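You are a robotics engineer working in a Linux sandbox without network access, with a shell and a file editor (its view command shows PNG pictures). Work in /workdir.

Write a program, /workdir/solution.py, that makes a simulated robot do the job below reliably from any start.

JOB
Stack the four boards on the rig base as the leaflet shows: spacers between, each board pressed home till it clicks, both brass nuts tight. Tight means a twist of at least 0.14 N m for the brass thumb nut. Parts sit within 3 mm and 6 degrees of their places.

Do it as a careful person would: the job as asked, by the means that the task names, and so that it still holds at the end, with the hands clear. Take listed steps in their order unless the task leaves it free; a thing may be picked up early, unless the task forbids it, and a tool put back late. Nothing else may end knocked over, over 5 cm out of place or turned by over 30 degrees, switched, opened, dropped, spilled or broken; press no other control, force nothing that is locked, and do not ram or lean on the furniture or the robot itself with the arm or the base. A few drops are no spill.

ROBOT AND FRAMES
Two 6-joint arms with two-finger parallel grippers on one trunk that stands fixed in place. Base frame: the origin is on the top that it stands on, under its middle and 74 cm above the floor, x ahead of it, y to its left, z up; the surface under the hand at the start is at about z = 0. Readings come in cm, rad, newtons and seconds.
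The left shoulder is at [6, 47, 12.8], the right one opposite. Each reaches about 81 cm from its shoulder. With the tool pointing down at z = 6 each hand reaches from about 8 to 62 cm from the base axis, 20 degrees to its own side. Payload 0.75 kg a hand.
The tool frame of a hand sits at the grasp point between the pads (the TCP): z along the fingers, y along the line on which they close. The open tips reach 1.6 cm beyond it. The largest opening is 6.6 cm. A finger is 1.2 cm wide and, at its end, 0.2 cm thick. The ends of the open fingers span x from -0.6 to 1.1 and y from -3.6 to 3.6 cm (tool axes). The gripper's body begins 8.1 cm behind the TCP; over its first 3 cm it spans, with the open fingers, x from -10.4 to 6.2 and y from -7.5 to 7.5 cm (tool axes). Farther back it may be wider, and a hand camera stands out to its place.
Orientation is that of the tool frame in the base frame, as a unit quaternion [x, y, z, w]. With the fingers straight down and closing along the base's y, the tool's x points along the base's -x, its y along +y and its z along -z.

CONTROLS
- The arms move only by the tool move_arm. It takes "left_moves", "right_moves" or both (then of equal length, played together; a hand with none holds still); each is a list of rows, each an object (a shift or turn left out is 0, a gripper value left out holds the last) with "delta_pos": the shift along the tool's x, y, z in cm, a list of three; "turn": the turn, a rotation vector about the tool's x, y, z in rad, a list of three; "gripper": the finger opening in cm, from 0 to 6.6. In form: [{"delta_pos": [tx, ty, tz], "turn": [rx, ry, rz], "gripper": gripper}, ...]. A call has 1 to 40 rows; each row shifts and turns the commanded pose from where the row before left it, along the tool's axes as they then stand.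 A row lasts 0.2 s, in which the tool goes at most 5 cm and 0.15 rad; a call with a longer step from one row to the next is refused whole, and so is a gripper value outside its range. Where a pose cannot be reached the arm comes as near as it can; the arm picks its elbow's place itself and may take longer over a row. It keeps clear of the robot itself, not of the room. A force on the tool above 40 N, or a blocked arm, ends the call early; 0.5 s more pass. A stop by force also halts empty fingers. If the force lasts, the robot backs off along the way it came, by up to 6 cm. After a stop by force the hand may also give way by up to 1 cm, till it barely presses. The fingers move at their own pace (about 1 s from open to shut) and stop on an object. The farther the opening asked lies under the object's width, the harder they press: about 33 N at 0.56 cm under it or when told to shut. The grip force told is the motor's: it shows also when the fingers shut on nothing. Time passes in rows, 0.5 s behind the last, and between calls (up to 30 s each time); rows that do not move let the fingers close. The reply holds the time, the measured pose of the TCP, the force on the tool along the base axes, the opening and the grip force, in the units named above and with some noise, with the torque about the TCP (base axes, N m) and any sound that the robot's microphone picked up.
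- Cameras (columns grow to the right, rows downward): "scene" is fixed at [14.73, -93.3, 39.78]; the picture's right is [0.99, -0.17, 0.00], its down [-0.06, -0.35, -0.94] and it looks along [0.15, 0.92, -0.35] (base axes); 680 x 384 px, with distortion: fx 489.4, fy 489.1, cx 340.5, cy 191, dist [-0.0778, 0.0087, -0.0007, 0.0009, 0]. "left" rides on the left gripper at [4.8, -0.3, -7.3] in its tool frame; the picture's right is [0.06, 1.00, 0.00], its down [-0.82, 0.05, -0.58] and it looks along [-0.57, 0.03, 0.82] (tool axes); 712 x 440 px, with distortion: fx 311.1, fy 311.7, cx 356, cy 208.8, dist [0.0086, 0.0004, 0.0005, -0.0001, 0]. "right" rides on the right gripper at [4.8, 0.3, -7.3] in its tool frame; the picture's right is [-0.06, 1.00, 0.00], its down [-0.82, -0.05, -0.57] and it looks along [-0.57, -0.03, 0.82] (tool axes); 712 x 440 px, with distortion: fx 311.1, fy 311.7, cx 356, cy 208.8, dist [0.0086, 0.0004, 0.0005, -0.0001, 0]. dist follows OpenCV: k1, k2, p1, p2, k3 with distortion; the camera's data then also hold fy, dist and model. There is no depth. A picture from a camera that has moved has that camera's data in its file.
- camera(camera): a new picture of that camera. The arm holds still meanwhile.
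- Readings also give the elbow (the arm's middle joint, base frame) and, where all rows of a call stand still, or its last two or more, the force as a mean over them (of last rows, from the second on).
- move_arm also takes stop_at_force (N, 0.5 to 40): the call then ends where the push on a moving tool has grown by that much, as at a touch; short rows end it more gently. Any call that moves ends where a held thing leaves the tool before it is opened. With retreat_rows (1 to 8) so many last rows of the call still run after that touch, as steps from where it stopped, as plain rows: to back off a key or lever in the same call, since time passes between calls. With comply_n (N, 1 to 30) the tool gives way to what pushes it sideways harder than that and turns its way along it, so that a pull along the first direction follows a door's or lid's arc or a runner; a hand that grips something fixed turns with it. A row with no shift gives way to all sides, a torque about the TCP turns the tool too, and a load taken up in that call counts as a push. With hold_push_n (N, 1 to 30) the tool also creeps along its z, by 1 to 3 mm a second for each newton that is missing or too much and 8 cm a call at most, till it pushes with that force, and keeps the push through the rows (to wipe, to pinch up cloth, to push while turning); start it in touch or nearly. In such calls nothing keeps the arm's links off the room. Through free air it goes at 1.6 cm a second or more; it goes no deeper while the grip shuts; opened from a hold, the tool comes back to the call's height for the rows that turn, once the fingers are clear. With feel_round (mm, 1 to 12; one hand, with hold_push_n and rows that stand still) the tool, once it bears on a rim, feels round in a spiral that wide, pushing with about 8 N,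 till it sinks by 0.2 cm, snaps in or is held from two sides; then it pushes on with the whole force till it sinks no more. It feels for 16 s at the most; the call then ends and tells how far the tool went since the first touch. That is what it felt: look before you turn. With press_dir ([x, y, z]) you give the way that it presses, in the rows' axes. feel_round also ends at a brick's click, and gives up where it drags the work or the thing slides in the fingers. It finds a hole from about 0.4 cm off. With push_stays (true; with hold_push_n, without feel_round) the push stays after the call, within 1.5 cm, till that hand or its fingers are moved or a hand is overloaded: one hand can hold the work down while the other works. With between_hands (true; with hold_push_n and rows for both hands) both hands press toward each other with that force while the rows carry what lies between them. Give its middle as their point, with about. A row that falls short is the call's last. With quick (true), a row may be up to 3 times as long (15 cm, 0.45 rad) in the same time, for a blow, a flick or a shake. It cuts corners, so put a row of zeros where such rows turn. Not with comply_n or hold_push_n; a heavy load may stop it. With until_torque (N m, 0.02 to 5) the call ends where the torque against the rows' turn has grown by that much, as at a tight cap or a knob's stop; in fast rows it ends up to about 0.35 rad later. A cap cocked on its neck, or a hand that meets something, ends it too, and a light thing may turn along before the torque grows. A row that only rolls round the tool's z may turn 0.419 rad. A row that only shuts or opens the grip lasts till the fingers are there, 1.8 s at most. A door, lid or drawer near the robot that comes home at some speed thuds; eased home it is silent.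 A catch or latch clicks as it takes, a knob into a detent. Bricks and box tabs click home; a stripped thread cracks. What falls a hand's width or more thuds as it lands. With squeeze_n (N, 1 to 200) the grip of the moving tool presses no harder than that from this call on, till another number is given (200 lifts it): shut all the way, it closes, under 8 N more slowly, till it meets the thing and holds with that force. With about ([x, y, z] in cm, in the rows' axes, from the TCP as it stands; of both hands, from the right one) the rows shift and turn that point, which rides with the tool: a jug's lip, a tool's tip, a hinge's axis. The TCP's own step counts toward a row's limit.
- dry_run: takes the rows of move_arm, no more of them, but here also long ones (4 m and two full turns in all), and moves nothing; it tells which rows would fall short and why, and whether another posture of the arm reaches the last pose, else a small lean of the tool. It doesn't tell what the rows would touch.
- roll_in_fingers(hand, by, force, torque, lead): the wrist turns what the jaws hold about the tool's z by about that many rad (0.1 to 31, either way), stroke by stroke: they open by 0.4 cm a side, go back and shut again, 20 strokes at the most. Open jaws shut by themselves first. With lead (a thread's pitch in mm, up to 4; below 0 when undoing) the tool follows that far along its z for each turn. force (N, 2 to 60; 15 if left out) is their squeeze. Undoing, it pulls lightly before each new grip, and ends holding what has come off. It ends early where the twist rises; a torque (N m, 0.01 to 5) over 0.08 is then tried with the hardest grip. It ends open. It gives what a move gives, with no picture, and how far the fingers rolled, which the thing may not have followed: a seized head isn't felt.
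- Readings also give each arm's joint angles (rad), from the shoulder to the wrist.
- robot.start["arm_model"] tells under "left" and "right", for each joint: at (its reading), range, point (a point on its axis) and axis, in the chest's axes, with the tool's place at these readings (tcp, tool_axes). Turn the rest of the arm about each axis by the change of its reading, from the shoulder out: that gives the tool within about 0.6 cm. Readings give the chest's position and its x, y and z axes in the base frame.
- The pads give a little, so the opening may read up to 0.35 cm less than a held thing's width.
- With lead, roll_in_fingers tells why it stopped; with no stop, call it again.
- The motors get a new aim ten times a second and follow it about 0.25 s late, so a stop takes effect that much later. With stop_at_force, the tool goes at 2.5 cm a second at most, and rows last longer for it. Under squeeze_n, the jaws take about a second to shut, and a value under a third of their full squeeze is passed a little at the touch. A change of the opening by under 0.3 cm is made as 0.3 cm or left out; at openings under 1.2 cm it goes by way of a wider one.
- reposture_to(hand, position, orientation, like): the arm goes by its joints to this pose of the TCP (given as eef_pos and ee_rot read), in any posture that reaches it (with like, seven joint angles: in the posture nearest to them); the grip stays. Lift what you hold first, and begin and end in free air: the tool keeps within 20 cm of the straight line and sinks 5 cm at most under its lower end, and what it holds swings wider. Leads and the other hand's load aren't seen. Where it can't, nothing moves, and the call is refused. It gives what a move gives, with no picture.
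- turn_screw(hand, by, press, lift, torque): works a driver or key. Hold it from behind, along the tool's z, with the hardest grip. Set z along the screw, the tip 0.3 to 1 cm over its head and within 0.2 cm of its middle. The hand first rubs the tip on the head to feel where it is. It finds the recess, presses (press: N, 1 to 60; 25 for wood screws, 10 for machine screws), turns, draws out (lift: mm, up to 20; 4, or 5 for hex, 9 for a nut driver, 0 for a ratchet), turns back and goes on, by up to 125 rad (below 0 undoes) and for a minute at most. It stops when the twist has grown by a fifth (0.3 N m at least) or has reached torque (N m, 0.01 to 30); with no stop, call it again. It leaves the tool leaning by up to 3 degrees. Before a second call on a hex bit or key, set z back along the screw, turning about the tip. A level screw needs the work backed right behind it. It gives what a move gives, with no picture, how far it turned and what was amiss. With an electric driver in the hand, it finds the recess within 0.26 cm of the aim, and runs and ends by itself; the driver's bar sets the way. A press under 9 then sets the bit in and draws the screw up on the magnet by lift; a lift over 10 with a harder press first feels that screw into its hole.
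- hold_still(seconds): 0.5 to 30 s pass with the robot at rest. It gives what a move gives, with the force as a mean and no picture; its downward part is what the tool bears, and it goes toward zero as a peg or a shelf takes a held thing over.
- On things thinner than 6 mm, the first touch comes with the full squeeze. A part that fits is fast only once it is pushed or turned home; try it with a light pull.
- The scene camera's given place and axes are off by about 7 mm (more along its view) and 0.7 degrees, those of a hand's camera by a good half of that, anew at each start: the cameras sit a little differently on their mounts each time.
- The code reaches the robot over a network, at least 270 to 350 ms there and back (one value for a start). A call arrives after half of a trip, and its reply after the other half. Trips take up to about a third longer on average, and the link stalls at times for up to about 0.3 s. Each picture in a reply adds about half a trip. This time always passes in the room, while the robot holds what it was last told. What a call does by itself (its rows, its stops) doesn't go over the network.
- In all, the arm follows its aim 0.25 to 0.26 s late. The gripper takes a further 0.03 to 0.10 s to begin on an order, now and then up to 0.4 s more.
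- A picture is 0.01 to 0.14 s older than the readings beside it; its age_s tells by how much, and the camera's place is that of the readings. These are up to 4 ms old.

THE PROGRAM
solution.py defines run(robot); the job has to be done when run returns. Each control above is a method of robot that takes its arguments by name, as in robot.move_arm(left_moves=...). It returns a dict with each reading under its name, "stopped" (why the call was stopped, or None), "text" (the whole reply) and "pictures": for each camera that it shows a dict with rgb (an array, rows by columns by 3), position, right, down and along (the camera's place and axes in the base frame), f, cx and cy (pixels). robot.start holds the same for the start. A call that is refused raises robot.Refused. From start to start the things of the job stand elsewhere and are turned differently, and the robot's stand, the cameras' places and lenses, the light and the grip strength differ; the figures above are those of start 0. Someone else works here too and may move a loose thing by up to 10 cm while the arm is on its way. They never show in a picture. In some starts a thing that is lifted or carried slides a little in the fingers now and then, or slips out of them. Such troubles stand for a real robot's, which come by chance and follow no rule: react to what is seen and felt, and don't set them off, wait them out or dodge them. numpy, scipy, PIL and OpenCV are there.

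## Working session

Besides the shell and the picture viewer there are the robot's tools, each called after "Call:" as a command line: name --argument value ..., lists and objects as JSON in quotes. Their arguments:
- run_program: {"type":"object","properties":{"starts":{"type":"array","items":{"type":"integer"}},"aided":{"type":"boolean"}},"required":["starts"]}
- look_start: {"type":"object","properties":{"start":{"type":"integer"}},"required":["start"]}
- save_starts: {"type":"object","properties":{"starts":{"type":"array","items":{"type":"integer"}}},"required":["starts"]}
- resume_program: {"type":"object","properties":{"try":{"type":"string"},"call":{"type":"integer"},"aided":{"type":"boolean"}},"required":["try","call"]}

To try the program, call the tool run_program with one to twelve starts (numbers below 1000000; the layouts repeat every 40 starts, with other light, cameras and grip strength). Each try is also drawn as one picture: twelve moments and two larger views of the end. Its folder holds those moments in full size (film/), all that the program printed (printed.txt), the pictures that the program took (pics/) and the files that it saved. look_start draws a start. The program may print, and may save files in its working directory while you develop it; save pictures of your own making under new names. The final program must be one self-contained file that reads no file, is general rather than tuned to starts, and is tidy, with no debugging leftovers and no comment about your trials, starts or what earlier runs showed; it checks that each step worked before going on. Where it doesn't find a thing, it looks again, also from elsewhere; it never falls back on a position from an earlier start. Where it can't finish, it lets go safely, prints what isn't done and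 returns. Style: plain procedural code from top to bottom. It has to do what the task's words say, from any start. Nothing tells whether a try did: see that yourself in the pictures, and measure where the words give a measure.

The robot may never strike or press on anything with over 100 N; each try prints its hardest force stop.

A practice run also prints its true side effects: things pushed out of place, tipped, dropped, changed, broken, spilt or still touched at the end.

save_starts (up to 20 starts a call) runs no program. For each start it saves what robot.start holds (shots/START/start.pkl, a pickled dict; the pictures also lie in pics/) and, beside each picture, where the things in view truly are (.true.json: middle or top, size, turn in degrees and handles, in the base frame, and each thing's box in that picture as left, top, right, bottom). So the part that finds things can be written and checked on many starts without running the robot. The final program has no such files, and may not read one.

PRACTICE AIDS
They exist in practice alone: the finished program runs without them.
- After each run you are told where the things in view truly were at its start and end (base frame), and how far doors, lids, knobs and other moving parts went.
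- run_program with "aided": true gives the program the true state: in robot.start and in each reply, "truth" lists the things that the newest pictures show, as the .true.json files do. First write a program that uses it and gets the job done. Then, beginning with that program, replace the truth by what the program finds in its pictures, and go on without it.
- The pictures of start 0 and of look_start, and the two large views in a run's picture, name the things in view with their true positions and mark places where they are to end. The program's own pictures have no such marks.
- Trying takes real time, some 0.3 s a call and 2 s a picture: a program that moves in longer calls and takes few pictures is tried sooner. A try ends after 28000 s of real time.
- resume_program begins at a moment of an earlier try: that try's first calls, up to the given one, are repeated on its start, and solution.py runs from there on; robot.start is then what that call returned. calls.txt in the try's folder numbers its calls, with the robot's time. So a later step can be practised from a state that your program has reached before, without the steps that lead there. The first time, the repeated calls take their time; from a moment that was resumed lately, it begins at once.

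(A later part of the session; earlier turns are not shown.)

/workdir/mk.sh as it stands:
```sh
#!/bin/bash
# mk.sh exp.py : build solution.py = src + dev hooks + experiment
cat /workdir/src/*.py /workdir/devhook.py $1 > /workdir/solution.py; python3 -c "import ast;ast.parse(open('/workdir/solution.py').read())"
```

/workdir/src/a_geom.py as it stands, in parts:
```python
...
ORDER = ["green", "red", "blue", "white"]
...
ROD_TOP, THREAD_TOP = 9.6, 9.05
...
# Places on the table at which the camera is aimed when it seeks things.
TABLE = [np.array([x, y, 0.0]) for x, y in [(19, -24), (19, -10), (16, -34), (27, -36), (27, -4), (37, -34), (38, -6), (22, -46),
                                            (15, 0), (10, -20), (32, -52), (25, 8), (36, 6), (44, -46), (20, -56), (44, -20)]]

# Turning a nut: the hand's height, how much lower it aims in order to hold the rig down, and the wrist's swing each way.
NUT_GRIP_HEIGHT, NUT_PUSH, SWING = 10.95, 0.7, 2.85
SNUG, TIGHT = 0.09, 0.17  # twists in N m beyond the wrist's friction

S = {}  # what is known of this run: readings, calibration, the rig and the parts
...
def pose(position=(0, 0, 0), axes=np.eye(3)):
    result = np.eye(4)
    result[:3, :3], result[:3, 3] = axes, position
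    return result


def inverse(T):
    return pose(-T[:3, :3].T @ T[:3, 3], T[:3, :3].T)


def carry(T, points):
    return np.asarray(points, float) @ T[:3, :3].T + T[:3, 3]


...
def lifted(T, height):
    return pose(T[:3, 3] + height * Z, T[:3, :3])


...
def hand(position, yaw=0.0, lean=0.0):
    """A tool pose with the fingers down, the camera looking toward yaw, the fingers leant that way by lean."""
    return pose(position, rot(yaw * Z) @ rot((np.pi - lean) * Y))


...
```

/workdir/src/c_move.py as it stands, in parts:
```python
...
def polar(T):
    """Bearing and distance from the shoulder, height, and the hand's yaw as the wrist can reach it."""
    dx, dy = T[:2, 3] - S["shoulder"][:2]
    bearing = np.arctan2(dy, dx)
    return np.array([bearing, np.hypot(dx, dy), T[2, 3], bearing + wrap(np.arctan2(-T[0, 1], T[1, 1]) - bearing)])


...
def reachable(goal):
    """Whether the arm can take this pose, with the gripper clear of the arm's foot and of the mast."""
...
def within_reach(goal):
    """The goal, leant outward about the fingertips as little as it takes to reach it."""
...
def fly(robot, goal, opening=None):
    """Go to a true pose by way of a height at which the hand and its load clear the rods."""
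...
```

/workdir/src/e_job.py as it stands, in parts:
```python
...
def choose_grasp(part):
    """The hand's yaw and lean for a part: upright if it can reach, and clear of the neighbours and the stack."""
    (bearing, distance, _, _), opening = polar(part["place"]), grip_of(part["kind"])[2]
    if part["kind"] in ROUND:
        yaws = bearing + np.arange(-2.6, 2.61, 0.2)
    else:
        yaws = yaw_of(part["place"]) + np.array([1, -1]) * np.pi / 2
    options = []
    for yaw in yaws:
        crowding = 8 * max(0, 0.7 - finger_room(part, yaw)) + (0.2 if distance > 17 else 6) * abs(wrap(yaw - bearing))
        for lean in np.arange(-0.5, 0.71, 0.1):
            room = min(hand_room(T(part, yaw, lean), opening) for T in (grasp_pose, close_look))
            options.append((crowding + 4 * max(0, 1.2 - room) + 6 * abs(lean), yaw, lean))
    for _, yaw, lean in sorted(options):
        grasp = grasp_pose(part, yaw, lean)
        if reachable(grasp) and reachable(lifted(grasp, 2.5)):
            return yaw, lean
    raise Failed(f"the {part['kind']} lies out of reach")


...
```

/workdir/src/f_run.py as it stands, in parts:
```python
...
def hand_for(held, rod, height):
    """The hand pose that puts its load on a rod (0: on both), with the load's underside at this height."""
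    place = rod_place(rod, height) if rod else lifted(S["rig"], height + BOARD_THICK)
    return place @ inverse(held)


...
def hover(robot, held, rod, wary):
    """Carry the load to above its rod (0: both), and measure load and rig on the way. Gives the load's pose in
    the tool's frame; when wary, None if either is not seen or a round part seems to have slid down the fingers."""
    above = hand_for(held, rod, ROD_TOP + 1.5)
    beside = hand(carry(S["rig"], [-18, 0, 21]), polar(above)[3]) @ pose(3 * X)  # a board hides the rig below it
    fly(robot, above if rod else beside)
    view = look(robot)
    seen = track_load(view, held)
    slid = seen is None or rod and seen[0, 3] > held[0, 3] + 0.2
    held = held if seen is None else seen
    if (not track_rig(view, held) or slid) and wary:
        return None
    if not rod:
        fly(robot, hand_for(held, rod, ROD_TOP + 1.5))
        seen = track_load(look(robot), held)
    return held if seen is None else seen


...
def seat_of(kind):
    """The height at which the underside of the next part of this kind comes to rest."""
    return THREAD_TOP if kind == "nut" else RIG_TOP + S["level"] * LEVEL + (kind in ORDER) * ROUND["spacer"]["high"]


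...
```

View /workdir/tmp/o.png

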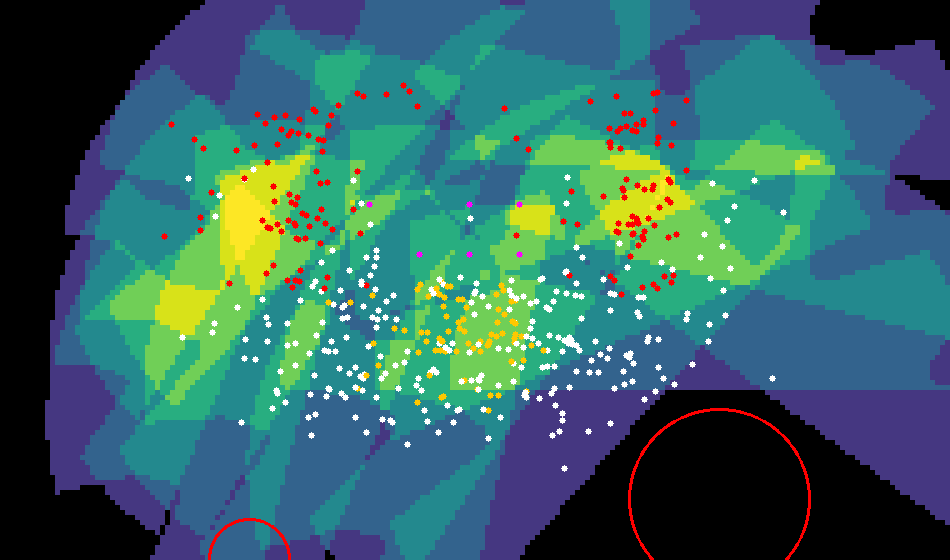

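```bash
cd /workdir; python3 - <<'EOF'
p='/workdir/src/a_geom.py'; s=open(p).read()
a=s.index('TABLE = ['); b=s.index('\n\n# Turning a nut')
s=s[:a]+'''TABLE = [np.array([x, y, 0.0]) for x, y in [(19, -24), (19, -10), (16, -34), (27, -36), (27, -4), (37, -34), (38, -6), (19, -45),
                                            (9, -34), (15, 0), (10, -20), (30, -50), (25, 8), (36, 6), (44, -46), (17, -54), (44, -20)]]'''+s[b:]
open(p,'w').write(s)
p='/workdir/src/e_job.py'; s=open(p).read()
s=s.replace('''        if reachable(grasp) and reachable(lifted(grasp, 2.5)):
            return yaw, lean
''','''        poses = [grasp, lifted(grasp, 2.5)]
        if part["kind"] in ORDER:
            poses += [hand_for(inverse(grasp) @ part["place"], 0, height) for height in (ROD_TOP + 1.5, seat_of(part["kind"]))]
        if all(map(reachable, poses)):
            return yaw, lean
''')
open(p,'w').write(s)
p='/workdir/src/f_run.py'; s=open(p).read()
s=s.replace('''    above = hand_for(held, rod, ROD_TOP + 1.5)
    beside = hand(carry(S["rig"], [-18, 0, 21]), polar(above)[3]) @ pose(3 * X)  # a board hides the rig below it
    fly(robot, above if rod else beside)
''','''    above, aside = hand_for(held, rod, ROD_TOP + 1.5), carry(S["rig"], [-18, 0, 21])  # a board hides the rig below it
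    yaw = max(polar(above)[3], polar(pose(aside))[0] - 2.7)
    fly(robot, above if rod else within_reach(hand(aside, yaw) @ pose(3 * X)))
''')
open(p,'w').write(s)
EOF
python3 tmp/cover.py | tail -17 | awk 'NR==3||NR==8||NR==9||NR==16||NR==17'; python3 tmp/reach.py | grep -E "gre|red|blu|whi" | cut -c1-200; ./mk.sh exp/none.py
```

```text
[ 16. -34.] 24 0 [ 15.21 -35.51] parts seen 0/1 times 100 171
[ 19. -45.] 18 -0.2 [ 19.54 -45.21] parts seen 0/1 times 0 51
[  9. -34.] 20 0 [  9.09 -34.91] parts seen 0/1 times 0 42
[ 17. -54.] 18 -0.2 [ 17.27 -54.52] parts seen 0/1 times 0 1
[ 44. -20.] 24 0 [ 42.8  -21.21] parts seen 0/1 times 0 1
4 14 rig [35, -21] -90 d39 | red d47 y-2.8 l0.1, whi d52 y0.8 l-0.1
6 14 rig [35, -21] -90 d39 | whi d54 y1.0 l-0.1
8 9 rig [35.5, -27.0] -90.0 d36 | gre d42 y-1.9 l-0.3
19 14 rig [35.5, -12.0] -90.0 d46 | whi d62 y0.6 l0.2
20 14 rig [35, -21] -90 d39 | spa d17 y0.0 l-0.1, spa d18 y0.0 l-0.0, whi d60 y1.0 l0.1
25 14 rig [35, -21] -90 d39 | gre d40 y1.1 l0.5, red d61 y-2.8 l-0.1, whi d66 y0.7 l0.5
27 13 rig [35.5, -12.0] -90.0 d46 | whi d64 y0.5 l0.3
```

View /workdir/tmp/o.png

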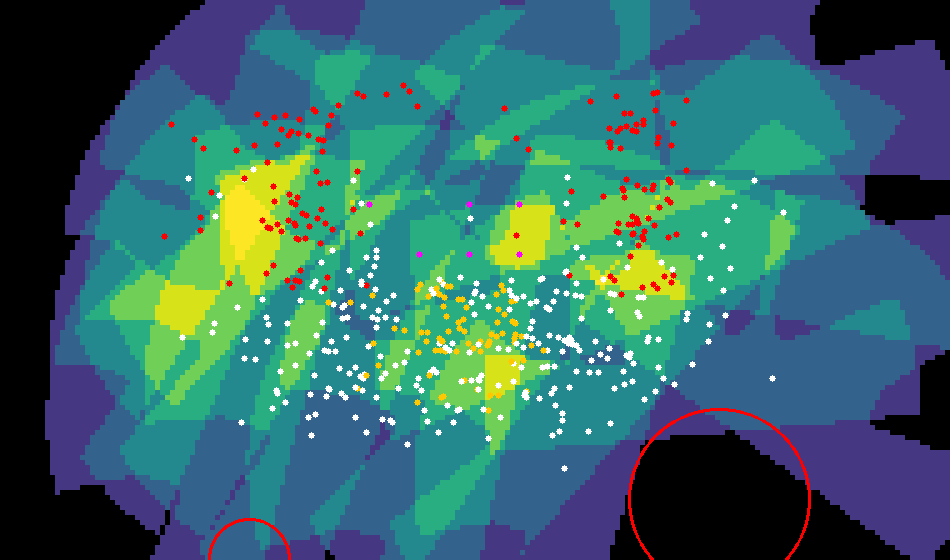

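Call:
run_program --starts '[2,4,5,9,14,17,18,19,25,27,32,35]' --aided true

```text
start 2: the program ran to its end; ended at 1072 s after 582 calls; force stops 0; side effects: none; picture: runs/021_start2/film.png
truly, at the start (base frame, cm): nylon spacer middle [24.0, -14.7, 0.8], turned -81.0 degrees; nylon spacer middle [28.7, -31.6, 0.8], turned -103.0 degrees; nylon spacer middle [25.3, -11.4, 0.8], turned -74.0 degrees; nylon spacer middle [20.9, -33.0, 0.8], turned -113.0 degrees; nylon spacer middle [37.9, -10.4, 0.8], turned -63.0 degrees; nylon spacer middle [16.4, -27.5, 0.8], turned -91.0 degrees; nylon spacer middle [18.1, -11.4, 0.8], turned -66.0 degrees; nylon spacer middle [17.5, -42.5, 0.8], turned 17.0 degrees; green rig board middle [46.6, -40.4, 1.1], turned -90.0 degrees; red rig board middle [33.5, -2.8, 1.1], turned -94.0 degrees; blue rig board middle [37.1, -37.3, 1.1], turned -59.0 degrees; white rig board middle [45.0, -6.4, 1.1], turned 110.0 degrees; brass thumb nut middle [20.9, -19.1, 0.9], turned 61.0 degrees; brass thumb nut middle [22.5, -24.2, 0.9], turned -100.0 degrees; red tray middle [28.3, 11.4, 1.3], turned -90.0 degrees; thumb nut middle [28.0, 21.8, 11.4], turned -90.0 degrees
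truly, at the end (base frame, cm): nylon spacer middle [38.3, -14.0, 4.3], turned -144.0 degrees; nylon spacer middle [39.3, -22.3, 4.3], turned -123.0 degrees; nylon spacer middle [39.3, -22.3, 6.0], turned -147.0 degrees; nylon spacer middle [39.3, -22.3, 2.6], turned 34.0 degrees; nylon spacer middle [39.3, -22.3, 7.7], turned -128.0 degrees; green rig board middle [39.4, -18.1, 3.5], turned -82.0 degrees; red rig board middle [39.4, -18.1, 5.2], turned -82.0 degrees; blue rig board middle [39.4, -18.1, 6.9], turned -82.0 degrees; white rig board middle [39.4, -18.1, 8.6], turned -82.0 degrees; brass thumb nut middle [38.3, -14.0, 9.8], turned 21.0 degrees; brass thumb nut middle [39.4, -22.3, 9.5], turned -145.0 degrees; thumb nut middle [28.0, 36.2, 11.4], turned -90.0 degrees; rig base middle [39.4, -18.1, 4.8], turned -83.0 degrees; cage lid middle [28.0, 29.0, 11.5], turned -90.0 degrees; thumb nut middle [28.0, 21.8, 11.4], turned -90.0 degrees; card cage middle [28.0, 29.0, 5.8], turned -90.0 degrees
ution.py", line 1207, in tighten
    raise Failed("a nut did not get tight")
<run_path>.Failed: a nut did not get tight

start 4: the program ran to its end; ended at 1066 s after 617 calls; force stops 0; side effects: none; picture: runs/021_start4/film.png
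truly, at the start (base frame, cm): nylon spacer middle [21.6, -20.3, 0.8], turned -58.0 degrees; nylon spacer middle [29.7, -41.2, 0.8], turned -119.0 degrees; nylon spacer middle [27.5, -19.4, 0.8], turned -74.0 degrees; nylon spacer middle [26.5, -36.5, 0.8], turned -71.0 degrees; nylon spacer middle [24.2, -12.3, 0.8], turned -93.0 degrees; nylon spacer middle [37.9, -50.5, 0.8], turned -113.0 degrees; nylon spacer middle [38.0, 0.5, 0.8], turned 108.0 degrees; nylon spacer middle [29.1, -48.1, 0.8], turned 179.0 degrees; green rig board middle [45.9, -43.7, 1.1], turned -97.0 degrees; red rig board middle [35.0, -10.4, 1.1], turned -106.0 degrees; blue rig board middle [36.0, -41.8, 1.1], turned -86.0 degrees; white rig board middle [46.5, -13.7, 1.1], turned -95.0 degrees; brass thumb nut middle [27.4, -25.2, 0.9], turned -106.0 degrees; brass thumb nut middle [22.6, -25.3, 0.9], turned -77.0 degrees; thumb nut middle [28.0, 31.2, 11.4], turned -90.0 degrees; card stand middle [27.0, 39.0, 2.2], turned -90.0 degrees
truly, at the end (base frame, cm): nylon spacer middle [39.0, -27.3, 2.6], turned -124.0 degrees; nylon spacer middle [39.0, -27.3, 6.0], turned -79.0 degrees; nylon spacer middle [39.0, -27.3, 7.7], turned -141.0 degrees; nylon spacer middle [39.0, -27.3, 4.3], turned -169.0 degrees; green rig board middle [38.9, -23.1, 3.5], turned -79.0 degrees; red rig board middle [38.9, -23.1, 5.2], turned -79.0 degrees; blue rig board middle [38.9, -23.1, 6.9], turned -79.0 degrees; white rig board middle [38.9, -23.1, 8.6], turned -79.0 degrees; brass thumb nut middle [37.5, -19.1, 9.9], turned -150.0 degrees; brass thumb nut middle [39.1, -27.3, 9.5], turned -124.0 degrees; rig base middle [38.9, -23.1, 4.8], turned -79.0 degrees; cage lid middle [28.0, 24.0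, 11.5], turned -90.0 degrees; leaflet middle [63.3, -25.5, 13.3], turned -87.0 degrees; card cage middle [28.0, 24.0, 5.8], turned -90.0 degrees; red tray middle [28.3, 6.4, 1.3], turned -90.0 degrees; thumb nut middle [28.0, 16.8, 11.4], turned -90.0 degrees
ution.py", line 1207, in tighten
    raise Failed("a nut did not get tight")
<run_path>.Failed: a nut did not get tight

start 5: the program ran to its end; ended at 912 s after 459 calls; force stops 0; side effects: none; picture: runs/021_start5/film.png
truly, at the start (base frame, cm): nylon spacer middle [29.7, -7.2, 0.8], turned 53.0 degrees; nylon spacer middle [26.9, -26.0, 0.8], turned -77.0 degrees; nylon spacer middle [26.4, -14.4, 0.8], turned -75.0 degrees; nylon spacer middle [25.2, -29.7, 0.8], turned -113.0 degrees; nylon spacer middle [21.8, -34.6, 0.8], turned -113.0 degrees; nylon spacer middle [23.6, -3.8, 0.8], turned -109.0 degrees; nylon spacer middle [18.1, -41.4, 0.8], turned -92.0 degrees; green rig board middle [43.1, -36.0, 1.1], turned -103.0 degrees; red rig board middle [35.7, -4.2, 1.1], turned -95.0 degrees; blue rig board middle [33.5, -38.3, 1.1], turned -73.0 degrees; white rig board middle [43.6, -1.6, 1.1], turned -91.0 degrees; brass thumb nut middle [26.7, -18.7, 0.9], turned -97.0 degrees; brass thumb nut middle [21.1, -22.4, 0.9], turned -41.0 degrees; cage lid middle [28.0, 29.0, 11.5], turned -90.0 degrees; card cage middle [28.0, 29.0, 5.8], turned -90.0 degrees; thumb nut middle [28.0, 21.8, 11.4], turned -90.0 degrees
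truly, at the end (base frame, cm): nylon spacer middle [34.8, -26.3, 2.6], turned 3.0 degrees; nylon spacer middle [34.8, -26.3, 6.0], turned -89.0 degrees; nylon spacer middle [34.7, -26.3, 4.3], turned -76.0 degrees; nylon spacer middle [34.8, -26.3, 7.7], turned -177.0 degrees; green rig board middle [35.3, -22.1, 3.5], turned -89.0 degrees; red rig board middle [35.3, -22.1, 5.2], turned -89.0 degrees; blue rig board middle [35.3, -22.1, 6.9], turned -88.0 degrees; white rig board middle [35.3, -22.1, 8.6], turned -88.0 degrees; brass thumb nut middle [34.6, -17.9, 9.5], turned -103.0 degrees; brass thumb nut middle [34.8, -26.3, 9.5], turned -111.0 degrees; thumb nut middle [28.0, 36.2, 11.4], turned -90.0 degrees; card stand middle [27.0, 44.0, 2.2], turned -90.0 degrees; cage lid middle [28.0, 29.0, 11.5], turned -90.0 degrees; card cage middle [28.0, 29.0, 5.8], turned -90.0 degrees; thumb nut middle [28.0, 21.8, 11.4], turned -90.0 degrees; rig base middle [35.3, -22.1, 4.8], turned -89.0 degrees

start 9: the program ran to its end; ended at 1002 s after 515 calls; force stops 0; side effects: none; picture: runs/021_start9/film.png
truly, at the start (base frame, cm): nylon spacer middle [35.6, -31.7, 0.8], turned -108.0 degrees; nylon spacer middle [28.0, -35.4, 0.8], turned -102.0 degrees; green rig board middle [46.3, -36.7, 1.1], turned -83.0 degrees; red rig board middle [32.8, -3.2, 1.1], turned -81.0 degrees; blue rig board middle [35.2, -41.0, 1.1], turned -67.0 degrees; white rig board middle [44.0, -5.0, 1.1], turned 159.0 degrees; brass thumb nut middle [23.7, -20.9, 0.9], turned 123.0 degrees; brass thumb nut middle [25.8, -26.2, 0.9], turned -85.0 degrees; thumb nut middle [28.0, 36.2, 11.4], turned -90.0 degrees; processor card middle [28.0, 33.2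, 6.6], turned -90.0 degrees; card stand middle [27.0, 44.0, 2.2], turned -90.0 degrees; cage lid middle [28.0, 29.0, 11.5], turned -90.0 degrees; new card middle [28.0, 30.4, 6.6], turned -90.0 degrees; program card middle [28.0, 27.6, 6.6], turned -90.0 degrees; card cage middle [28.0, 29.0, 5.8], turned -90.0 degrees; serial card middle [28.0, 24.8, 6.6], turned -90.0 degrees
truly, at the end (base frame, cm): nylon spacer middle [33.5, -25.9, 6.0], turned -126.0 degrees; nylon spacer middle [33.5, -25.9, 4.3], turned -143.0 degrees; nylon spacer middle [33.5, -26.0, 7.7], turned -164.0 degrees; nylon spacer middle [33.5, -25.9, 2.6], turned -143.0 degrees; green rig board middle [34.8, -21.9, 3.5], turned -101.0 degrees; red rig board middle [34.8, -21.9, 5.2], turned -101.0 degrees; blue rig board middle [34.8, -21.9, 6.9], turned -101.0 degrees; white rig board middle [34.8, -21.9, 8.6], turned -101.0 degrees; brass thumb nut middle [35.0, -17.7, 9.5], turned 79.0 degrees; brass thumb nut middle [33.5, -25.9, 9.5], turned -119.0 degrees; thumb nut middle [28.0, 36.2, 11.4], turned -90.0 degrees; processor card middle [28.0, 33.2, 6.6], turned -90.0 degrees; card stand middle [27.0, 44.0, 2.2], turned -90.0 degrees; cage lid middle [28.0, 29.0, 11.5], turned -90.0 degrees; new card middle [28.0, 30.4, 6.6], turned -90.0 degrees; program card middle [28.0, 27.6, 6.6], turned -90.0 degrees

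start 14: the program ran to its end; ended at 935 s after 483 calls; force stops 0; side effects: none; picture: runs/021_start14/film.png
truly, at the start (base frame, cm): nylon spacer middle [24.2, -13.6, 0.8], turned 129.0 degrees; nylon spacer middle [21.5, -32.3, 0.8], turned -97.0 degrees; nylon spacer middle [18.6, -10.0, 0.8], turned -93.0 degrees; nylon spacer middle [28.1, -29.3, 0.8], turned -112.0 degrees; nylon spacer middle [12.7, -18.9, 0.8], turned -114.0 degrees; nylon spacer middle [18.8, -37.4, 0.8], turned -109.0 degrees; nylon spacer middle [38.1, 6.1, 0.8], turned -88.0 degrees; nylon spacer middle [38.2, -31.8, 0.8], turned -105.0 degrees; green rig board middle [41.4, -42.2, 1.1], turned -87.0 degrees; red rig board middle [34.4, -5.7, 1.1], turned -78.0 degrees; blue rig board middle [32.8, -39.5, 1.1], turned -84.0 degrees; white rig board middle [42.8, -4.2, 1.1], turned -90.0 degrees; brass thumb nut middle [26.5, -19.0, 0.9], turned 17.0 degrees; brass thumb nut middle [23.6, -26.6, 0.9], turned -150.0 degrees; thumb nut middle [28.0, 21.8, 11.4], turned -90.0 degrees; red tray middle [28.3, 11.4, 1.3], turned -90.0 degrees
truly, at the end (base frame, cm): nylon spacer middle [34.9, -17.7, 6.0], turned 67.0 degrees; nylon spacer middle [34.8, -26.1, 4.3], turned -150.0 degrees; nylon spacer middle [34.9, -17.7, 2.6], turned -146.0 degrees; nylon spacer middle [34.8, -26.1, 2.6], turned 161.0 degrees; green rig board middle [35.5, -21.9, 3.5], turned -91.0 degrees; red rig board middle [35.5, -21.9, 5.2], turned -91.0 degrees; blue rig board middle [35.5, -21.9, 6.9], turned -91.0 degrees; white rig board middle [35.5, -21.9, 8.6], turned -91.0 degrees; brass thumb nut middle [34.8, -26.1, 9.5], turned -3.0 degrees; brass thumb nut middle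 [34.9, -17.7, 9.5], turned 170.0 degrees; thumb nut middle [28.0, 36.2, 11.4], turned -90.0 degrees; cage lid middle [28.0, 29.0, 11.5], turned -90.0 degrees; processor card middle [28.0, 33.2, 6.6], turned -90.0 degrees; new card middle [28.0, 30.4, 6.6], turned -90.0 degrees; program card middle [28.0, 27.6, 6.6], turned -90.0 degrees; card stand middle [27.0, 44.0, 2.2], turned -90.0 degrees

start 17: the program ran to its end; ended at 941 s after 479 calls; force stops 0; side effects: none; picture: runs/021_start17/film.png
truly, at the start (base frame, cm): nylon spacer middle [22.3, -27.7, 0.8], turned -97.0 degrees; nylon spacer middle [14.6, -31.3, 0.8], turned -101.0 degrees; nylon spacer middle [18.1, -16.9, 0.8], turned -100.0 degrees; nylon spacer middle [17.5, -37.5, 0.8], turned -60.0 degrees; nylon spacer middle [20.8, -8.6, 0.8], turned -68.0 degrees; nylon spacer middle [21.9, -31.5, 0.8], turned -57.0 degrees; nylon spacer middle [19.4, -4.6, 0.8], turned -100.0 degrees; nylon spacer middle [18.1, -52.2, 0.8], turned -121.0 degrees; green rig board middle [38.9, -43.7, 1.1], turned 152.0 degrees; red rig board middle [27.4, -11.7, 1.1], turned -105.0 degrees; blue rig board middle [27.7, -42.2, 1.1], turned -91.0 degrees; white rig board middle [40.8, -7.3, 1.1], turned -109.0 degrees; brass thumb nut middle [17.0, -22.8, 0.9], turned -61.0 degrees; brass thumb nut middle [21.8, -23.1, 0.9], turned 82.0 degrees; thumb nut middle [23.0, 31.2, 11.4], turned -90.0 degrees; rig base middle [30.5, -27.0, 4.8], turned -90.0 degrees
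truly, at the end (base frame, cm): green rig board middle [30.4, -26.9, 3.5], turned -91.0 degrees; red rig board middle [30.4, -26.9, 5.2], turned -91.0 degrees; blue rig board middle [30.4, -26.9, 6.9], turned -91.0 degrees; white rig board middle [30.4, -26.9, 8.6], turned -91.0 degrees; brass thumb nut middle [29.8, -31.1, 9.5], turned -116.0 degrees; brass thumb nut middle [29.9, -22.7, 9.5], turned 85.0 degrees; rig base middle [30.4, -26.9, 4.8], turned -91.0 degrees; thumb nut middle [23.0, 31.2, 11.4], turned -90.0 degrees; processor card middle [23.0, 28.2, 6.6], turned -90.0 degrees; card stand middle [22.0, 39.0, 2.2], turned -90.0 degrees; cage lid middle [23.0, 24.0, 11.5], turned -90.0 degrees; new card middle [23.0, 25.4, 6.6], turned -90.0 degrees; leaflet middle [59.0, 24.0, 13.3], turned -90.0 degrees; leaflet middle [57.4, -29.9, 13.3], turned -89.0 degrees; program card middle [23.0, 22.6, 6.6], turned -90.0 degrees; card cage middle [23.0, 24.0, 5.8], turned -90.0 degrees

start 18: the program ran to its end; ended at 903 s after 440 calls; force stops 0; side effects: none; picture: runs/021_start18/film.png
truly, at the start (base frame, cm): nylon spacer middle [20.7, -22.0, 0.8], turned -64.0 degrees; nylon spacer middle [19.9, -34.2, 0.8], turned -122.0 degrees; nylon spacer middle [14.9, -20.8, 0.8], turned 165.0 degrees; nylon spacer middle [20.6, -38.1, 0.8], turned -58.0 degrees; nylon spacer middle [17.0, -8.0, 0.8], turned -21.0 degrees; nylon spacer middle [16.0, -39.5, 0.8], turned -78.0 degrees; nylon spacer middle [16.2, -12.7, 0.8], turned -111.0 degrees; nylon spacer middle [34.7, -53.4, 0.8], turned -51.0 degrees; green rig board middle [37.7, -42.1, 1.1], turned -77.0 degrees; red rig board middle [28.2, -7.8, 1.1], turned -76.0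 degrees; blue rig board middle [28.3, -41.5, 1.1], turned -99.0 degrees; white rig board middle [38.8, -10.8, 1.1], turned -92.0 degrees; brass thumb nut middle [16.8, -27.7, 0.9], turned -100.0 degrees; brass thumb nut middle [20.9, -29.4, 0.9], turned -90.0 degrees; thumb nut middle [23.0, 31.2, 11.4], turned -90.0 degrees; card stand middle [22.0, 39.0, 2.2], turned -90.0 degrees
truly, at the end (base frame, cm): green rig board middle [30.5, -26.9, 3.5], turned -90.0 degrees; red rig board middle [30.5, -26.9, 5.2], turned -90.0 degrees; blue rig board middle [30.5, -26.9, 6.9], turned -90.0 degrees; white rig board middle [30.5, -26.9, 8.6], turned -90.0 degrees; brass thumb nut middle [29.9, -31.1, 9.5], turned -140.0 degrees; brass thumb nut middle [29.9, -22.7, 9.5], turned -104.0 degrees; thumb nut middle [23.0, 31.2, 11.4], turned -90.0 degrees; rig base middle [30.5, -26.9, 4.8], turned -90.0 degrees; card stand middle [22.0, 39.0, 2.2], turned -90.0 degrees; processor card middle [23.0, 28.2, 6.6], turned -90.0 degrees; cage lid middle [23.0, 24.0, 11.5], turned -90.0 degrees; new card middle [23.0, 25.4, 6.6], turned -90.0 degrees; leaflet middle [59.0, 24.0, 13.3], turned -90.0 degrees; program card middle [23.0, 22.6, 6.6], turned -90.0 degrees; card cage middle [23.0, 24.0, 5.8], turned -90.0 degrees; serial card middle [23.0, 19.8, 6.6], turned -90.0 degrees

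start 19: the program ran to its end; ended at 283 s after 143 calls; force stops 0; side effects: none; picture: runs/021_start19/film.png
truly, at the start (base frame, cm): nylon spacer middle [27.8, -11.2, 0.8], turned -114.0 degrees; nylon spacer middle [17.4, -16.7, 0.8], turned 83.0 degrees; nylon spacer middle [16.5, -6.1, 0.8], turned -78.0 degrees; nylon spacer middle [34.1, -22.1, 0.8], turned -97.0 degrees; nylon spacer middle [22.7, 3.7, 0.8], turned -57.0 degrees; nylon spacer middle [23.1, -28.1, 0.8], turned -66.0 degrees; nylon spacer middle [20.0, -0.6, 0.8], turned -52.0 degrees; nylon spacer middle [24.9, -36.1, 0.8], turned 76.0 degrees; green rig board middle [42.1, -26.7, 1.1], turned -91.0 degrees; red rig board middle [32.9, 4.9, 1.1], turned -86.0 degrees; blue rig board middle [33.8, -31.4, 1.1], turned -79.0 degrees; white rig board middle [41.1, 4.6, 1.1], turned -89.0 degrees; brass thumb nut middle [23.1, -14.5, 0.9], turned -114.0 degrees; brass thumb nut middle [18.4, -11.7, 0.9], turned 1.0 degrees; rig base middle [35.5, -12.0, 4.8], turned -90.0 degrees; black cartridge middle [27.0, -57.6, 0.9], turned -84.0 degrees
truly, at the end (base frame, cm): nylon spacer middle [27.8, -11.2, 0.8], turned -114.0 degrees; nylon spacer middle [17.4, -16.7, 0.8], turned 83.0 degrees; nylon spacer middle [16.5, -6.1, 0.8], turned -78.0 degrees; nylon spacer middle [34.1, -22.1, 0.8], turned -97.0 degrees; nylon spacer middle [22.7, 3.7, 0.8], turned -57.0 degrees; nylon spacer middle [34.9, -7.9, 2.6], turned -105.0 degrees; nylon spacer middle [20.0, -0.6, 0.8], turned -52.0 degrees; nylon spacer middle [34.9, -16.2, 2.6], turned 45.0 degrees; green rig board middle [35.6, -11.5, 5.7], turned -90.0 degrees; red rig board middle [32.9, 4.9, 1.1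], turned -86.0 degrees; blue rig board middle [33.8, -31.4, 1.1], turned -79.0 degrees; white rig board middle [41.1, 4.6, 1.1], turned -89.0 degrees; brass thumb nut middle [23.1, -14.5, 0.9], turned -114.0 degrees; brass thumb nut middle [18.4, -11.7, 0.9], turned 1.0 degrees; cage lid middle [28.0, 39.0, 11.5], turned -90.0 degrees; thumb nut middle [28.0, 31.8, 11.4], turned -90.0 degrees
le "solution.py", line 869, in next_part
    raise Failed(f"no {kind} was found")
<run_path>.Failed: no green was found

start 25: the program ran to its end; ended at 1053 s after 524 calls; force stops 0; side effects: none; picture: runs/021_start25/film.png
truly, at the start (base frame, cm): nylon spacer middle [27.8, -6.6, 0.8], turned -56.0 degrees; nylon spacer middle [20.9, -20.0, 0.8], turned -74.0 degrees; nylon spacer middle [19.1, -9.0, 0.8], turned 101.0 degrees; nylon spacer middle [21.6, -26.7, 0.8], turned -103.0 degrees; nylon spacer middle [39.0, -0.4, 0.8], turned -58.0 degrees; nylon spacer middle [25.8, -28.7, 0.8], turned -97.0 degrees; nylon spacer middle [23.6, 3.5, 0.8], turned -80.0 degrees; nylon spacer middle [31.6, -37.0, 0.8], turned -78.0 degrees; green rig board middle [41.0, -27.9, 1.1], turned -89.0 degrees; red rig board middle [32.3, 8.5, 1.1], turned -97.0 degrees; blue rig board middle [32.4, -26.7, 1.1], turned 101.0 degrees; white rig board middle [43.5, 7.8, 1.1], turned -84.0 degrees; brass thumb nut middle [25.7, -10.1, 0.9], turned -87.0 degrees; brass thumb nut middle [22.9, -15.5, 0.9], turned -106.0 degrees; black cartridge middle [27.0, -57.6, 0.9], turned -84.0 degrees; red tray middle [28.3, 21.4, 1.3], turned -90.0 degrees
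truly, at the end (base frame, cm): nylon spacer middle [34.6, -15.8, 7.7], turned -62.0 degrees; nylon spacer middle [34.6, -15.8, 6.0], turned -137.0 degrees; nylon spacer middle [34.8, -7.5, 7.7], turned 29.0 degrees; nylon spacer middle [34.8, -7.5, 6.0], turned -157.0 degrees; nylon spacer middle [34.6, -15.8, 2.6], turned -92.0 degrees; nylon spacer middle [34.8, -7.4, 2.6], turned -138.0 degrees; nylon spacer middle [34.8, -7.4, 4.3], turned -152.0 degrees; nylon spacer middle [34.5, -15.8, 4.3], turned -95.0 degrees; green rig board middle [35.3, -11.6, 3.5], turned -92.0 degrees; red rig board middle [35.3, -11.6, 5.2], turned -92.0 degrees; blue rig board middle [35.3, -11.6, 6.9], turned -92.0 degrees; white rig board middle [35.3, -11.6, 8.6], turned -92.0 degrees; brass thumb nut middle [34.6, -15.8, 9.5], turned -93.0 degrees; brass thumb nut middle [34.8, -7.4, 9.5], turned -164.0 degrees; cage lid middle [28.0, 39.0, 11.5], turned -90.0 degrees; thumb nut middle [28.0, 31.8, 11.4], turned -90.0 degrees

start 27: the program ran to its end; ended at 924 s after 473 calls; force stops 0; side effects: none; picture: runs/021_start27/film.png
truly, at the start (base frame, cm): nylon spacer middle [18.1, -13.2, 0.8], turned -116.0 degrees; nylon spacer middle [27.6, -22.7, 0.8], turned -123.0 degrees; nylon spacer middle [17.1, -7.9, 0.8], turned -117.0 degrees; nylon spacer middle [17.4, -24.9, 0.8], turned 171.0 degrees; nylon spacer middle [22.2, 6.7, 0.8], turned 64.0 degrees; nylon spacer middle [13.7, -20.4, 0.8], turned -61.0 degrees; nylon spacer middle [23.5, -1.9, 0.8], turned -110.0 degrees; green rig board middle [45.1, -25.5, 1.1], turned -87.0 degrees; red rig board middle [34.2, 4.9, 1.1], turned -86.0 degrees; blue rig board middle [33.5,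 -32.8, 1.1], turned -120.0 degrees; white rig board middle [42.0, 5.5, 1.1], turned -94.0 degrees; brass thumb nut middle [25.7, -7.9, 0.9], turned -94.0 degrees; brass thumb nut middle [26.4, -12.3, 0.9], turned -95.0 degrees; rig base middle [35.5, -12.0, 4.8], turned -90.0 degrees; black cartridge middle [27.0, -57.6, 0.9], turned -84.0 degrees; red tray middle [28.3, 21.4, 1.3], turned -90.0 degrees
truly, at the end (base frame, cm): nylon spacer middle [34.2, -7.9, 6.0], turned -174.0 degrees; nylon spacer middle [34.7, -16.2, 2.6], turned -177.0 degrees; nylon spacer middle [34.7, -16.3, 7.7], turned 175.0 degrees; nylon spacer middle [34.7, -16.2, 6.0], turned 110.0 degrees; nylon spacer middle [34.6, -16.2, 4.3], turned 0.0 degrees; nylon spacer middle [34.2, -7.9, 7.7], turned -131.0 degrees; nylon spacer middle [34.3, -7.8, 2.6], turned -177.0 degrees; nylon spacer middle [34.2, -7.8, 4.3], turned -129.0 degrees; green rig board middle [35.1, -12.0, 3.5], turned -87.0 degrees; red rig board middle [35.1, -12.0, 5.2], turned -88.0 degrees; blue rig board middle [35.1, -12.0, 6.9], turned -88.0 degrees; white rig board middle [35.1, -12.0, 8.6], turned -88.0 degrees; brass thumb nut middle [34.3, -7.9, 9.5], turned -86.0 degrees; brass thumb nut middle [34.7, -16.3, 9.5], turned 102.0 degrees; cage lid middle [28.0, 39.0, 11.5], turned -90.0 degrees; thumb nut middle [28.0, 31.8, 11.4], turned -90.0 degrees

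start 32: the program ran to its end; ended at 943 s after 468 calls; force stops 0; side effects: none; picture: runs/021_start32/film.png
truly, at the start (base frame, cm): nylon spacer middle [23.7, -7.3, 0.8], turned -120.0 degrees; nylon spacer middle [19.7, -15.5, 0.8], turned -75.0 degrees; nylon spacer middle [11.5, -15.8, 0.8], turned 136.0 degrees; nylon spacer middle [19.6, -26.4, 0.8], turned -114.0 degrees; nylon spacer middle [15.1, -2.3, 0.8], turned -59.0 degrees; nylon spacer middle [9.1, -31.5, 0.8], turned 154.0 degrees; nylon spacer middle [13.7, 0.8, 0.8], turned -120.0 degrees; nylon spacer middle [16.8, -40.6, 0.8], turned -79.0 degrees; green rig board middle [41.2, -36.1, 1.1], turned -122.0 degrees; red rig board middle [27.6, 2.0, 1.1], turned -86.0 degrees; blue rig board middle [30.3, -38.1, 1.1], turned -91.0 degrees; white rig board middle [40.9, 1.3, 1.1], turned -69.0 degrees; brass thumb nut middle [15.7, -16.8, 0.9], turned 162.0 degrees; brass thumb nut middle [17.1, -10.8, 0.9], turned -83.0 degrees; rig base middle [30.5, -17.0, 4.8], turned -90.0 degrees; red tray middle [23.3, 16.4, 1.3], turned -90.0 degrees
truly, at the end (base frame, cm): nylon spacer middle [29.8, -21.0, 2.6], turned 149.0 degrees; nylon spacer middle [29.8, -21.1, 6.0], turned 52.0 degrees; nylon spacer middle [29.8, -21.0, 4.3], turned -137.0 degrees; nylon spacer middle [29.8, -21.0, 7.7], turned 160.0 degrees; green rig board middle [30.5, -16.9, 3.5], turned -91.0 degrees; red rig board middle [30.5, -16.9, 5.2], turned -91.0 degrees; blue rig board middle [30.5, -16.9, 6.9], turned -92.0 degrees; white rig board middle [30.5, -16.9, 8.6], turned -91.0 degrees; brass thumb nut middle [29.8, -21.1, 9.5], turned 74.0 degrees; brass thumb nut middle [29.9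, -12.7, 9.5], turned -156.0 degrees; cage lid middle [23.0, 34.0, 11.5], turned -90.0 degrees; thumb nut middle [23.0, 26.8, 11.4], turned -90.0 degrees; card cage middle [23.0, 34.0, 5.8], turned -90.0 degrees; rig base middle [30.5, -16.9, 4.8], turned -91.0 degrees; red tray middle [23.3, 16.4, 1.3], turned -90.0 degrees; leaflet middle [59.0, 34.0, 13.3], turned -90.0 degrees

start 35: the program ran to its end; ended at 924 s after 496 calls; force stops 0; side effects: none; picture: runs/021_start35/film.png
truly, at the start (base frame, cm): nylon spacer middle [26.6, -22.5, 0.8], turned -83.0 degrees; nylon spacer middle [25.0, -26.0, 0.8], turned -108.0 degrees; nylon spacer middle [24.2, -9.8, 0.8], turned -119.0 degrees; nylon spacer middle [26.8, -30.7, 0.8], turned -115.0 degrees; nylon spacer middle [16.6, -9.2, 0.8], turned -60.0 degrees; nylon spacer middle [26.2, -38.9, 0.8], turned -158.0 degrees; nylon spacer middle [22.0, 0.4, 0.8], turned -92.0 degrees; nylon spacer middle [17.1, -36.5, 0.8], turned -85.0 degrees; green rig board middle [43.9, -39.4, 1.1], turned -142.0 degrees; red rig board middle [35.0, -7.2, 1.1], turned -114.0 degrees; blue rig board middle [32.5, -38.3, 1.1], turned -92.0 degrees; white rig board middle [45.3, -16.8, 1.1], turned -91.0 degrees; brass thumb nut middle [27.1, -18.7, 0.9], turned -96.0 degrees; brass thumb nut middle [19.8, -26.2, 0.9], turned 83.0 degrees; thumb nut middle [28.0, 36.2, 11.4], turned -90.0 degrees; cage lid middle [28.0, 29.0, 11.5], turned -90.0 degrees
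truly, at the end (base frame, cm): nylon spacer middle [37.8, -30.8, 4.3], turned 81.0 degrees; nylon spacer middle [37.7, -30.8, 7.7], turned 86.0 degrees; nylon spacer middle [37.8, -30.8, 2.6], turned 41.0 degrees; nylon spacer middle [37.8, -30.8, 6.0], turned 86.0 degrees; green rig board middle [34.6, -28.0, 3.5], turned 131.0 degrees; red rig board middle [34.6, -28.0, 5.2], turned 131.0 degrees; blue rig board middle [34.6, -28.0, 6.9], turned 131.0 degrees; white rig board middle [34.6, -28.0, 8.6], turned 131.0 degrees; brass thumb nut middle [24.7, -19.1, 0.9], turned -159.0 degrees; brass thumb nut middle [32.3, -24.5, 9.5], turned -112.0 degrees; thumb nut middle [28.0, 36.2, 11.4], turned -90.0 degrees; rig base middle [34.6, -28.0, 4.8], turned 131.0 degrees; cage lid middle [28.0, 29.0, 11.5], turned -90.0 degrees; card stand middle [27.0, 44.0, 2.2], turned -90.0 degrees; leaflet middle [61.4, -26.9, 13.3], turned -90.0 degrees; card cage middle [28.0, 29.0, 5.8], turned -90.0 degrees
 in locate_rig
    raise Failed("the rig base was not found again")
<run_path>.Failed: the rig base was not found again
```

```bash
cd /workdir; for s in 2; do grep -n "put_on nut" runs/021_start$s/trace.txt; awk '/put_on nut/{f=1} f' runs/021_start$s/trace.txt | cut -c1-150 | head -150; done
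```

```text
113:314 put_on nut -1 t 585.7
163:404 put_on nut 1 t 791.9
314 put_on nut -1 t 585.7
   325 load 0.79 41 [-0.9  0.   0.4 -0.1  1.   0. ]
   325 rig [(0.97, 65), (0.97, 65), (0.94, 50), (0.96, 51)] [-1.1  0.1  0.3 -0.   0.   0.4]
   329 aligned [ 0.  -0.5  0.6  0.1 -0.1  0.2] F [-6.2, -5.1, -2.3] Tz 0.06
   330 down [-2.5 -2.4  0.4 -0.4  0.6 -0.4] F [1.5, 2.6, 12.7] Tz -0.05
  ! 331 move_arm None stopped in row 3 (right hand): it sank and bears again, or is held from two sides; the commanded pose is now t 2.37
   331 felt [-0.8  0.7  5.5 -0.4  0.4 -0.3] F [-1.9, -1.1, -0.6] Tz -0.04
   331 seated [-0.8  0.7 -0.  -0.4  0.4 -0.3] F [-1.9, -1.1, -0.6] Tz -0.04
335 tighten -1 t 626.7
   340 nut 0.73 [ 34.45 -26.3    8.78] [-0.16  0.02  4.17]
   342 grip 2.31 [0.16 0.02 1.89] F [-1.5, 0.0, -0.9] Tz -0.04
   343 inch -2.75 0.00 F [1.4, -0.5, 9.9] Tz 0.16
   344 inch -2.72 0.02 F [-3.8, -3.3, 7.1] Tz 0.19
   345 rolled free 2.85 2.22 [ 0.04 -0.07  1.75] F [-0.3, -0.7, 8.5] Tz 0.14
   348 nut 0.71 [ 34.56 -26.28   8.94] [0.32 0.05 1.91]
   351 grip 2.31 [0.25 0.03 2.14] F [-5.0, -2.4, 0.1] Tz -0.04
   352 inch -2.80 -0.05 F [-3.2, -1.4, 12.9] Tz 0.11
   353 inch -2.76 0.01 F [-1.5, -0.6, 12.6] Tz 0.17
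   354 rolled free 2.85 2.22 [0.09 0.   2.  ] F [-1.2, -0.9, 9.1] Tz 0.18
   357 nut 0.85 [ 34.57 -26.3    8.87] [ 0.27 -0.01  2.11]
   360 grip 2.34 [0.18 0.04 2.19] F [-0.2, 0.7, 0.1] Tz 0.01
   361 inch -2.80 -0.07 F [0.7, -0.3, 11.1] Tz 0.09
   362 inch -2.76 -0.01 F [0.5, -0.4, 10.0] Tz 0.15
   363 rolled free 2.85 2.22 [-0.02  0.01  2.04] F [-0.7, -0.9, 7.0] Tz 0.13
   366 nut 0.81 [ 34.59 -26.28   8.86] [ 0.39 -0.05  2.1 ]
   369 grip 2.31 [0.1  0.   2.23] F [1.2, 1.7, -0.8] Tz 0.02
   370 inch -2.80 0.00 F [0.9, 0.6, 12.5] Tz 0.15
   371 inch -2.76 0.04 F [1.4, 0.6, 12.5] Tz 0.19
   372 rolled free 2.85 2.22 [-0.09  0.04  2.07] F [-0.9, -1.1, 6.6] Tz 0.1
   375 nut 0.83 [ 34.61 -26.28   8.77] [ 0.23 -0.    2.12]
   376 grip 2.34 [0.23 0.04 2.12] F [-2.9, -2.9, 0.4] Tz 0.03
   377 inch -2.80 -0.09 F [-1.2, -0.8, 10.9] Tz 0.06
   378 inch -2.77 -0.01 F [0.0, 0.4, 10.5] Tz 0.14
   379 rolled free 2.85 2.22 [0.03 0.04 1.99] F [-4.7, -2.9, 4.7] Tz 0.12
   382 nut 0.83 [ 34.63 -26.28   8.7 ] [ 0.29 -0.03  2.08]
   386 grip 2.31 [0.29 0.04 2.02] F [-2.2, -0.6, 0.3] Tz 0.0
   387 inch -2.80 -0.03 F [-0.2, -0.3, 11.2] Tz 0.12
   388 inch -2.76 0.02 F [-0.1, -0.7, 11.4] Tz 0.17
   389 rolled free 2.84 2.22 [0.07 0.06 1.89] F [2.0, -0.3, 3.6] Tz 0.14
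   392 nut 0.88 [ 34.6  -26.28   8.64] [ 0.35 -0.06  1.95]
   394 grip 2.22 [-0.18  0.01  2.28] F [5.3, 4.2, 1.2] Tz -0.06
   395 inch -2.81 -0.05 F [2.0, 0.5, 10.4] Tz 0.1
   396 inch -2.77 0.01 F [0.7, 0.0, 10.7] Tz 0.16
  ! 397 move_arm None stopped in row 32 (right hand): the torque grew by the amount asked; the commanded pose is now the measured on 2.22
   398 inch 1.85 0.29 F [-0.1, -0.8, 6.4] Tz 0.44
   399 inch 1.89 0.26 F [1.4, 0.5, 7.2] Tz 0.41
   400 inch 1.93 0.28 F [0.1, -0.8, 7.9] Tz 0.43
   401 inch 1.98 0.22 F [-1.0, 0.2, 6.9] Tz 0.37
   402 inch 2.02 0.23 F [0.3, 0.2, 4.8] Tz 0.38
   402 rolled tight 2.02 2.28 [-0.43  0.05  2.08] F [0.3, 0.2, 4.8] Tz 0.38
404 put_on nut 1 t 791.9
   414 load 0.73 36 [-1.  -0.   0.3  0.1  1.   0. ]
   414 rig [(0.9, 74), (0.9, 74), (0.95, 55), (0.95, 55)] [ 0.1 -0.3  0.1  0.  -0.   0.1]
   416 aligned [ 0.5  0.1 -0.2  0.  -0.1 -0. ] F [6.4, 8.5, 0.8] Tz -0.05
   417 down [-0.6  0.4  5.1 -0.3  0.  -0. ] F [-3.3, -2.2, 2.1] Tz -0.07
   417 seated [-0.6  0.4 -0.4 -0.3  0.  -0. ] F [-3.3, -2.2, 2.1] Tz -0.07
421 tighten 1 t 821.8
   426 nut 0.69 [ 34.49 -17.86   8.9 ] [ 0.2  -0.07  4.11]
   429 grip 2.34 [0.23 0.01 1.96] F [-1.0, 0.7, -0.2] Tz -0.04
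   430 inch -2.78 0.00 F [-1.0, -1.7, 11.2] Tz 0.15
   431 inch -2.74 0.01 F [-1.1, -0.2, 11.3] Tz 0.16
   432 rolled free 2.86 2.34 [ 0.2  -0.01  1.86] F [-1.9, -2.9, 6.1] Tz 0.13
   435 nut 0.67 [ 34.51 -17.89   8.9 ] [ 0.28 -0.07  1.97]
   439 grip 2.22 [0.24 0.05 1.93] F [-2.3, -2.1, 0.5] Tz -0.03
   440 inch -2.80 0.00 F [-1.6, 0.0, 11.5] Tz 0.16
   441 inch -2.76 -0.04 F [-0.2, 0.3, 10.8] Tz 0.12
   442 rolled free 2.85 2.22 [0.21 0.03 1.77] F [-3.0, -4.1, 7.0] Tz 0.15
   445 nut None None [ 0.57 -0.6   1.84]
   447 grip 0.00 [-0.37  0.23  2.08] F [-2.4, -1.4, -1.4] Tz -0.07
   447 rolled free -2.83 0.00 [-0.37  0.23  2.08] F [-2.4, -1.4, -1.4] Tz -0.07
   452 nut None None [ 0.21 -0.05  4.2 ]
   454 grip 0.00 [0.2  0.07 2.21] F [0.2, 1.0, 1.0] Tz -0.02
   454 rolled free -2.84 0.00 [0.2  0.07 2.21] F [0.2, 1.0, 1.0] Tz -0.02
   460 nut None None [ 0.21 -0.02  3.93]
   465 grip 0.00 [0.03 0.   2.02] F [2.0, 1.2, -1.4] Tz 0.05
   465 rolled free -2.85 0.00 [0.03 0.   2.02] F [2.0, 1.2, -1.4] Tz 0.05
   470 nut None None [ 0.08 -0.01  3.98]
   472 grip 0.00 [0.28 0.06 2.22] F [-2.4, -2.6, -2.3] Tz 0.01
   472 rolled free -2.85 0.00 [0.28 0.06 2.22] F [-2.4, -2.6, -2.3] Tz 0.01
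   478 nut None None [-0.01  0.03  3.99]
   480 grip 0.00 [ 0.18 -0.06  2.17] F [-1.5, -3.3, -2.2] Tz -0.01
   480 rolled free -2.85 0.00 [ 0.18 -0.06  2.17] F [-1.5, -3.3, -2.2] Tz -0.01
   486 nut None None [ 0.14 -0.06  4.11]
   488 grip 0.00 [0.19 0.06 1.99] F [-1.7, -2.0, -1.2] Tz -0.03
   488 rolled free -2.85 0.00 [0.19 0.06 1.99] F [-1.7, -2.0, -1.2] Tz -0.03
   494 nut None None [0.09 0.13 4.16]
   496 grip 0.00 [-0.07 -0.03  2.13] F [-0.2, -1.7, 0.0] Tz 0.02
   496 rolled free -2.85 0.00 [-0.07 -0.03  2.13] F [-0.2, -1.7, 0.0] Tz 0.02
   502 nut None None [0.01 0.08 4.22]
   504 grip 0.00 [-0.02 -0.02  2.14] F [2.3, 2.4, 0.9] Tz -0.02
   504 rolled free -2.85 0.00 [-0.02 -0.02  2.14] F [2.3, 2.4, 0.9] Tz -0.02
   509 nut None None [-0.01  0.01  4.27]
   511 grip 0.00 [0.08 0.   2.08] F [-3.0, -2.6, -0.7] Tz -0.01
   511 rolled free -2.85 0.00 [0.08 0.   2.08] F [-3.0, -2.6, -0.7] Tz -0.01
   516 nut None None [0.01 0.05 4.21]
   518 grip 0.00 [ 0.25 -0.07  2.09] F [-3.6, -3.3, -2.4] Tz 0.05
   518 rolled free -2.84 0.00 [ 0.25 -0.07  2.09] F [-3.6, -3.3, -2.4] Tz 0.05
   523 nut None None [-0.03  0.02  4.09]
   525 grip 0.00 [0.24 0.   2.15] F [0.1, 0.8, -0.8] Tz -0.02
   525 rolled free -2.85 0.00 [0.24 0.   2.15] F [0.1, 0.8, -0.8] Tz -0.02
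   531 nut None None [ 0.2  -0.06  4.02]
   534 grip 0.00 [ 0.29 -0.03  1.96] F [2.0, 2.1, -0.5] Tz -0.03
   534 rolled free -2.85 0.00 [ 0.29 -0.03  1.96] F [2.0, 2.1, -0.5] Tz -0.03
   539 nut None None [-0.02  0.11  4.09]
   541 grip 0.00 [ 0.04 -0.02  2.09] F [-0.4, -1.7, -0.7] Tz 0.1
   541 rolled free -2.85 0.00 [ 0.04 -0.02  2.09] F [-0.4, -1.7, -0.7] Tz 0.1
   546 nut None None [-0.09  0.01  4.23]
   548 grip 0.00 [0.12 0.11 2.03] F [0.2, 0.1, -0.4] Tz 0.04
   548 rolled free -2.84 0.00 [0.12 0.11 2.03] F [0.2, 0.1, -0.4] Tz 0.04
   554 nut None None [ 0.24 -0.11  4.02]
   556 grip 0.00 [ 0.22 -0.1   1.95] F [-2.9, -3.8, -1.1] Tz 0.02
   556 rolled free -2.84 0.00 [ 0.22 -0.1   1.95] F [-2.9, -3.8, -1.1] Tz 0.02
   561 nut None None [0.11 0.09 3.95]
   564 grip 0.00 [0.24 0.   1.99] F [-2.8, -2.5, -2.4] Tz -0.06
   564 rolled free -2.85 0.00 [0.24 0.   1.99] F [-2.8, -2.5, -2.4] Tz -0.06
   569 nut None None [ 0.01 -0.12  4.2 ]
   571 grip 0.00 [ 0.2  -0.04  2.15] F [-2.0, -2.7, -1.1] Tz 0.0
   571 rolled free -2.85 0.00 [ 0.2  -0.04  2.15] F [-2.0, -2.7, -1.1] Tz 0.0
   578 nut None None [0.07 0.09 4.17]
   580 grip 0.00 [ 0.23 -0.13  2.03] F [-3.0, -3.7, -2.4] Tz -0.01
   580 rolled free -2.85 0.00 [ 0.23 -0.13  2.03] F [-3.0, -3.7, -2.4] Tz -0.01
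    ~~~~~~~^^^^^^^^^^^^ |   File "solution.py", line 1275, in g |     try: return f(robot, *a, **k) |                 ~^^^^^^^^^^^^^^^^ |   File "solu
end 582
```

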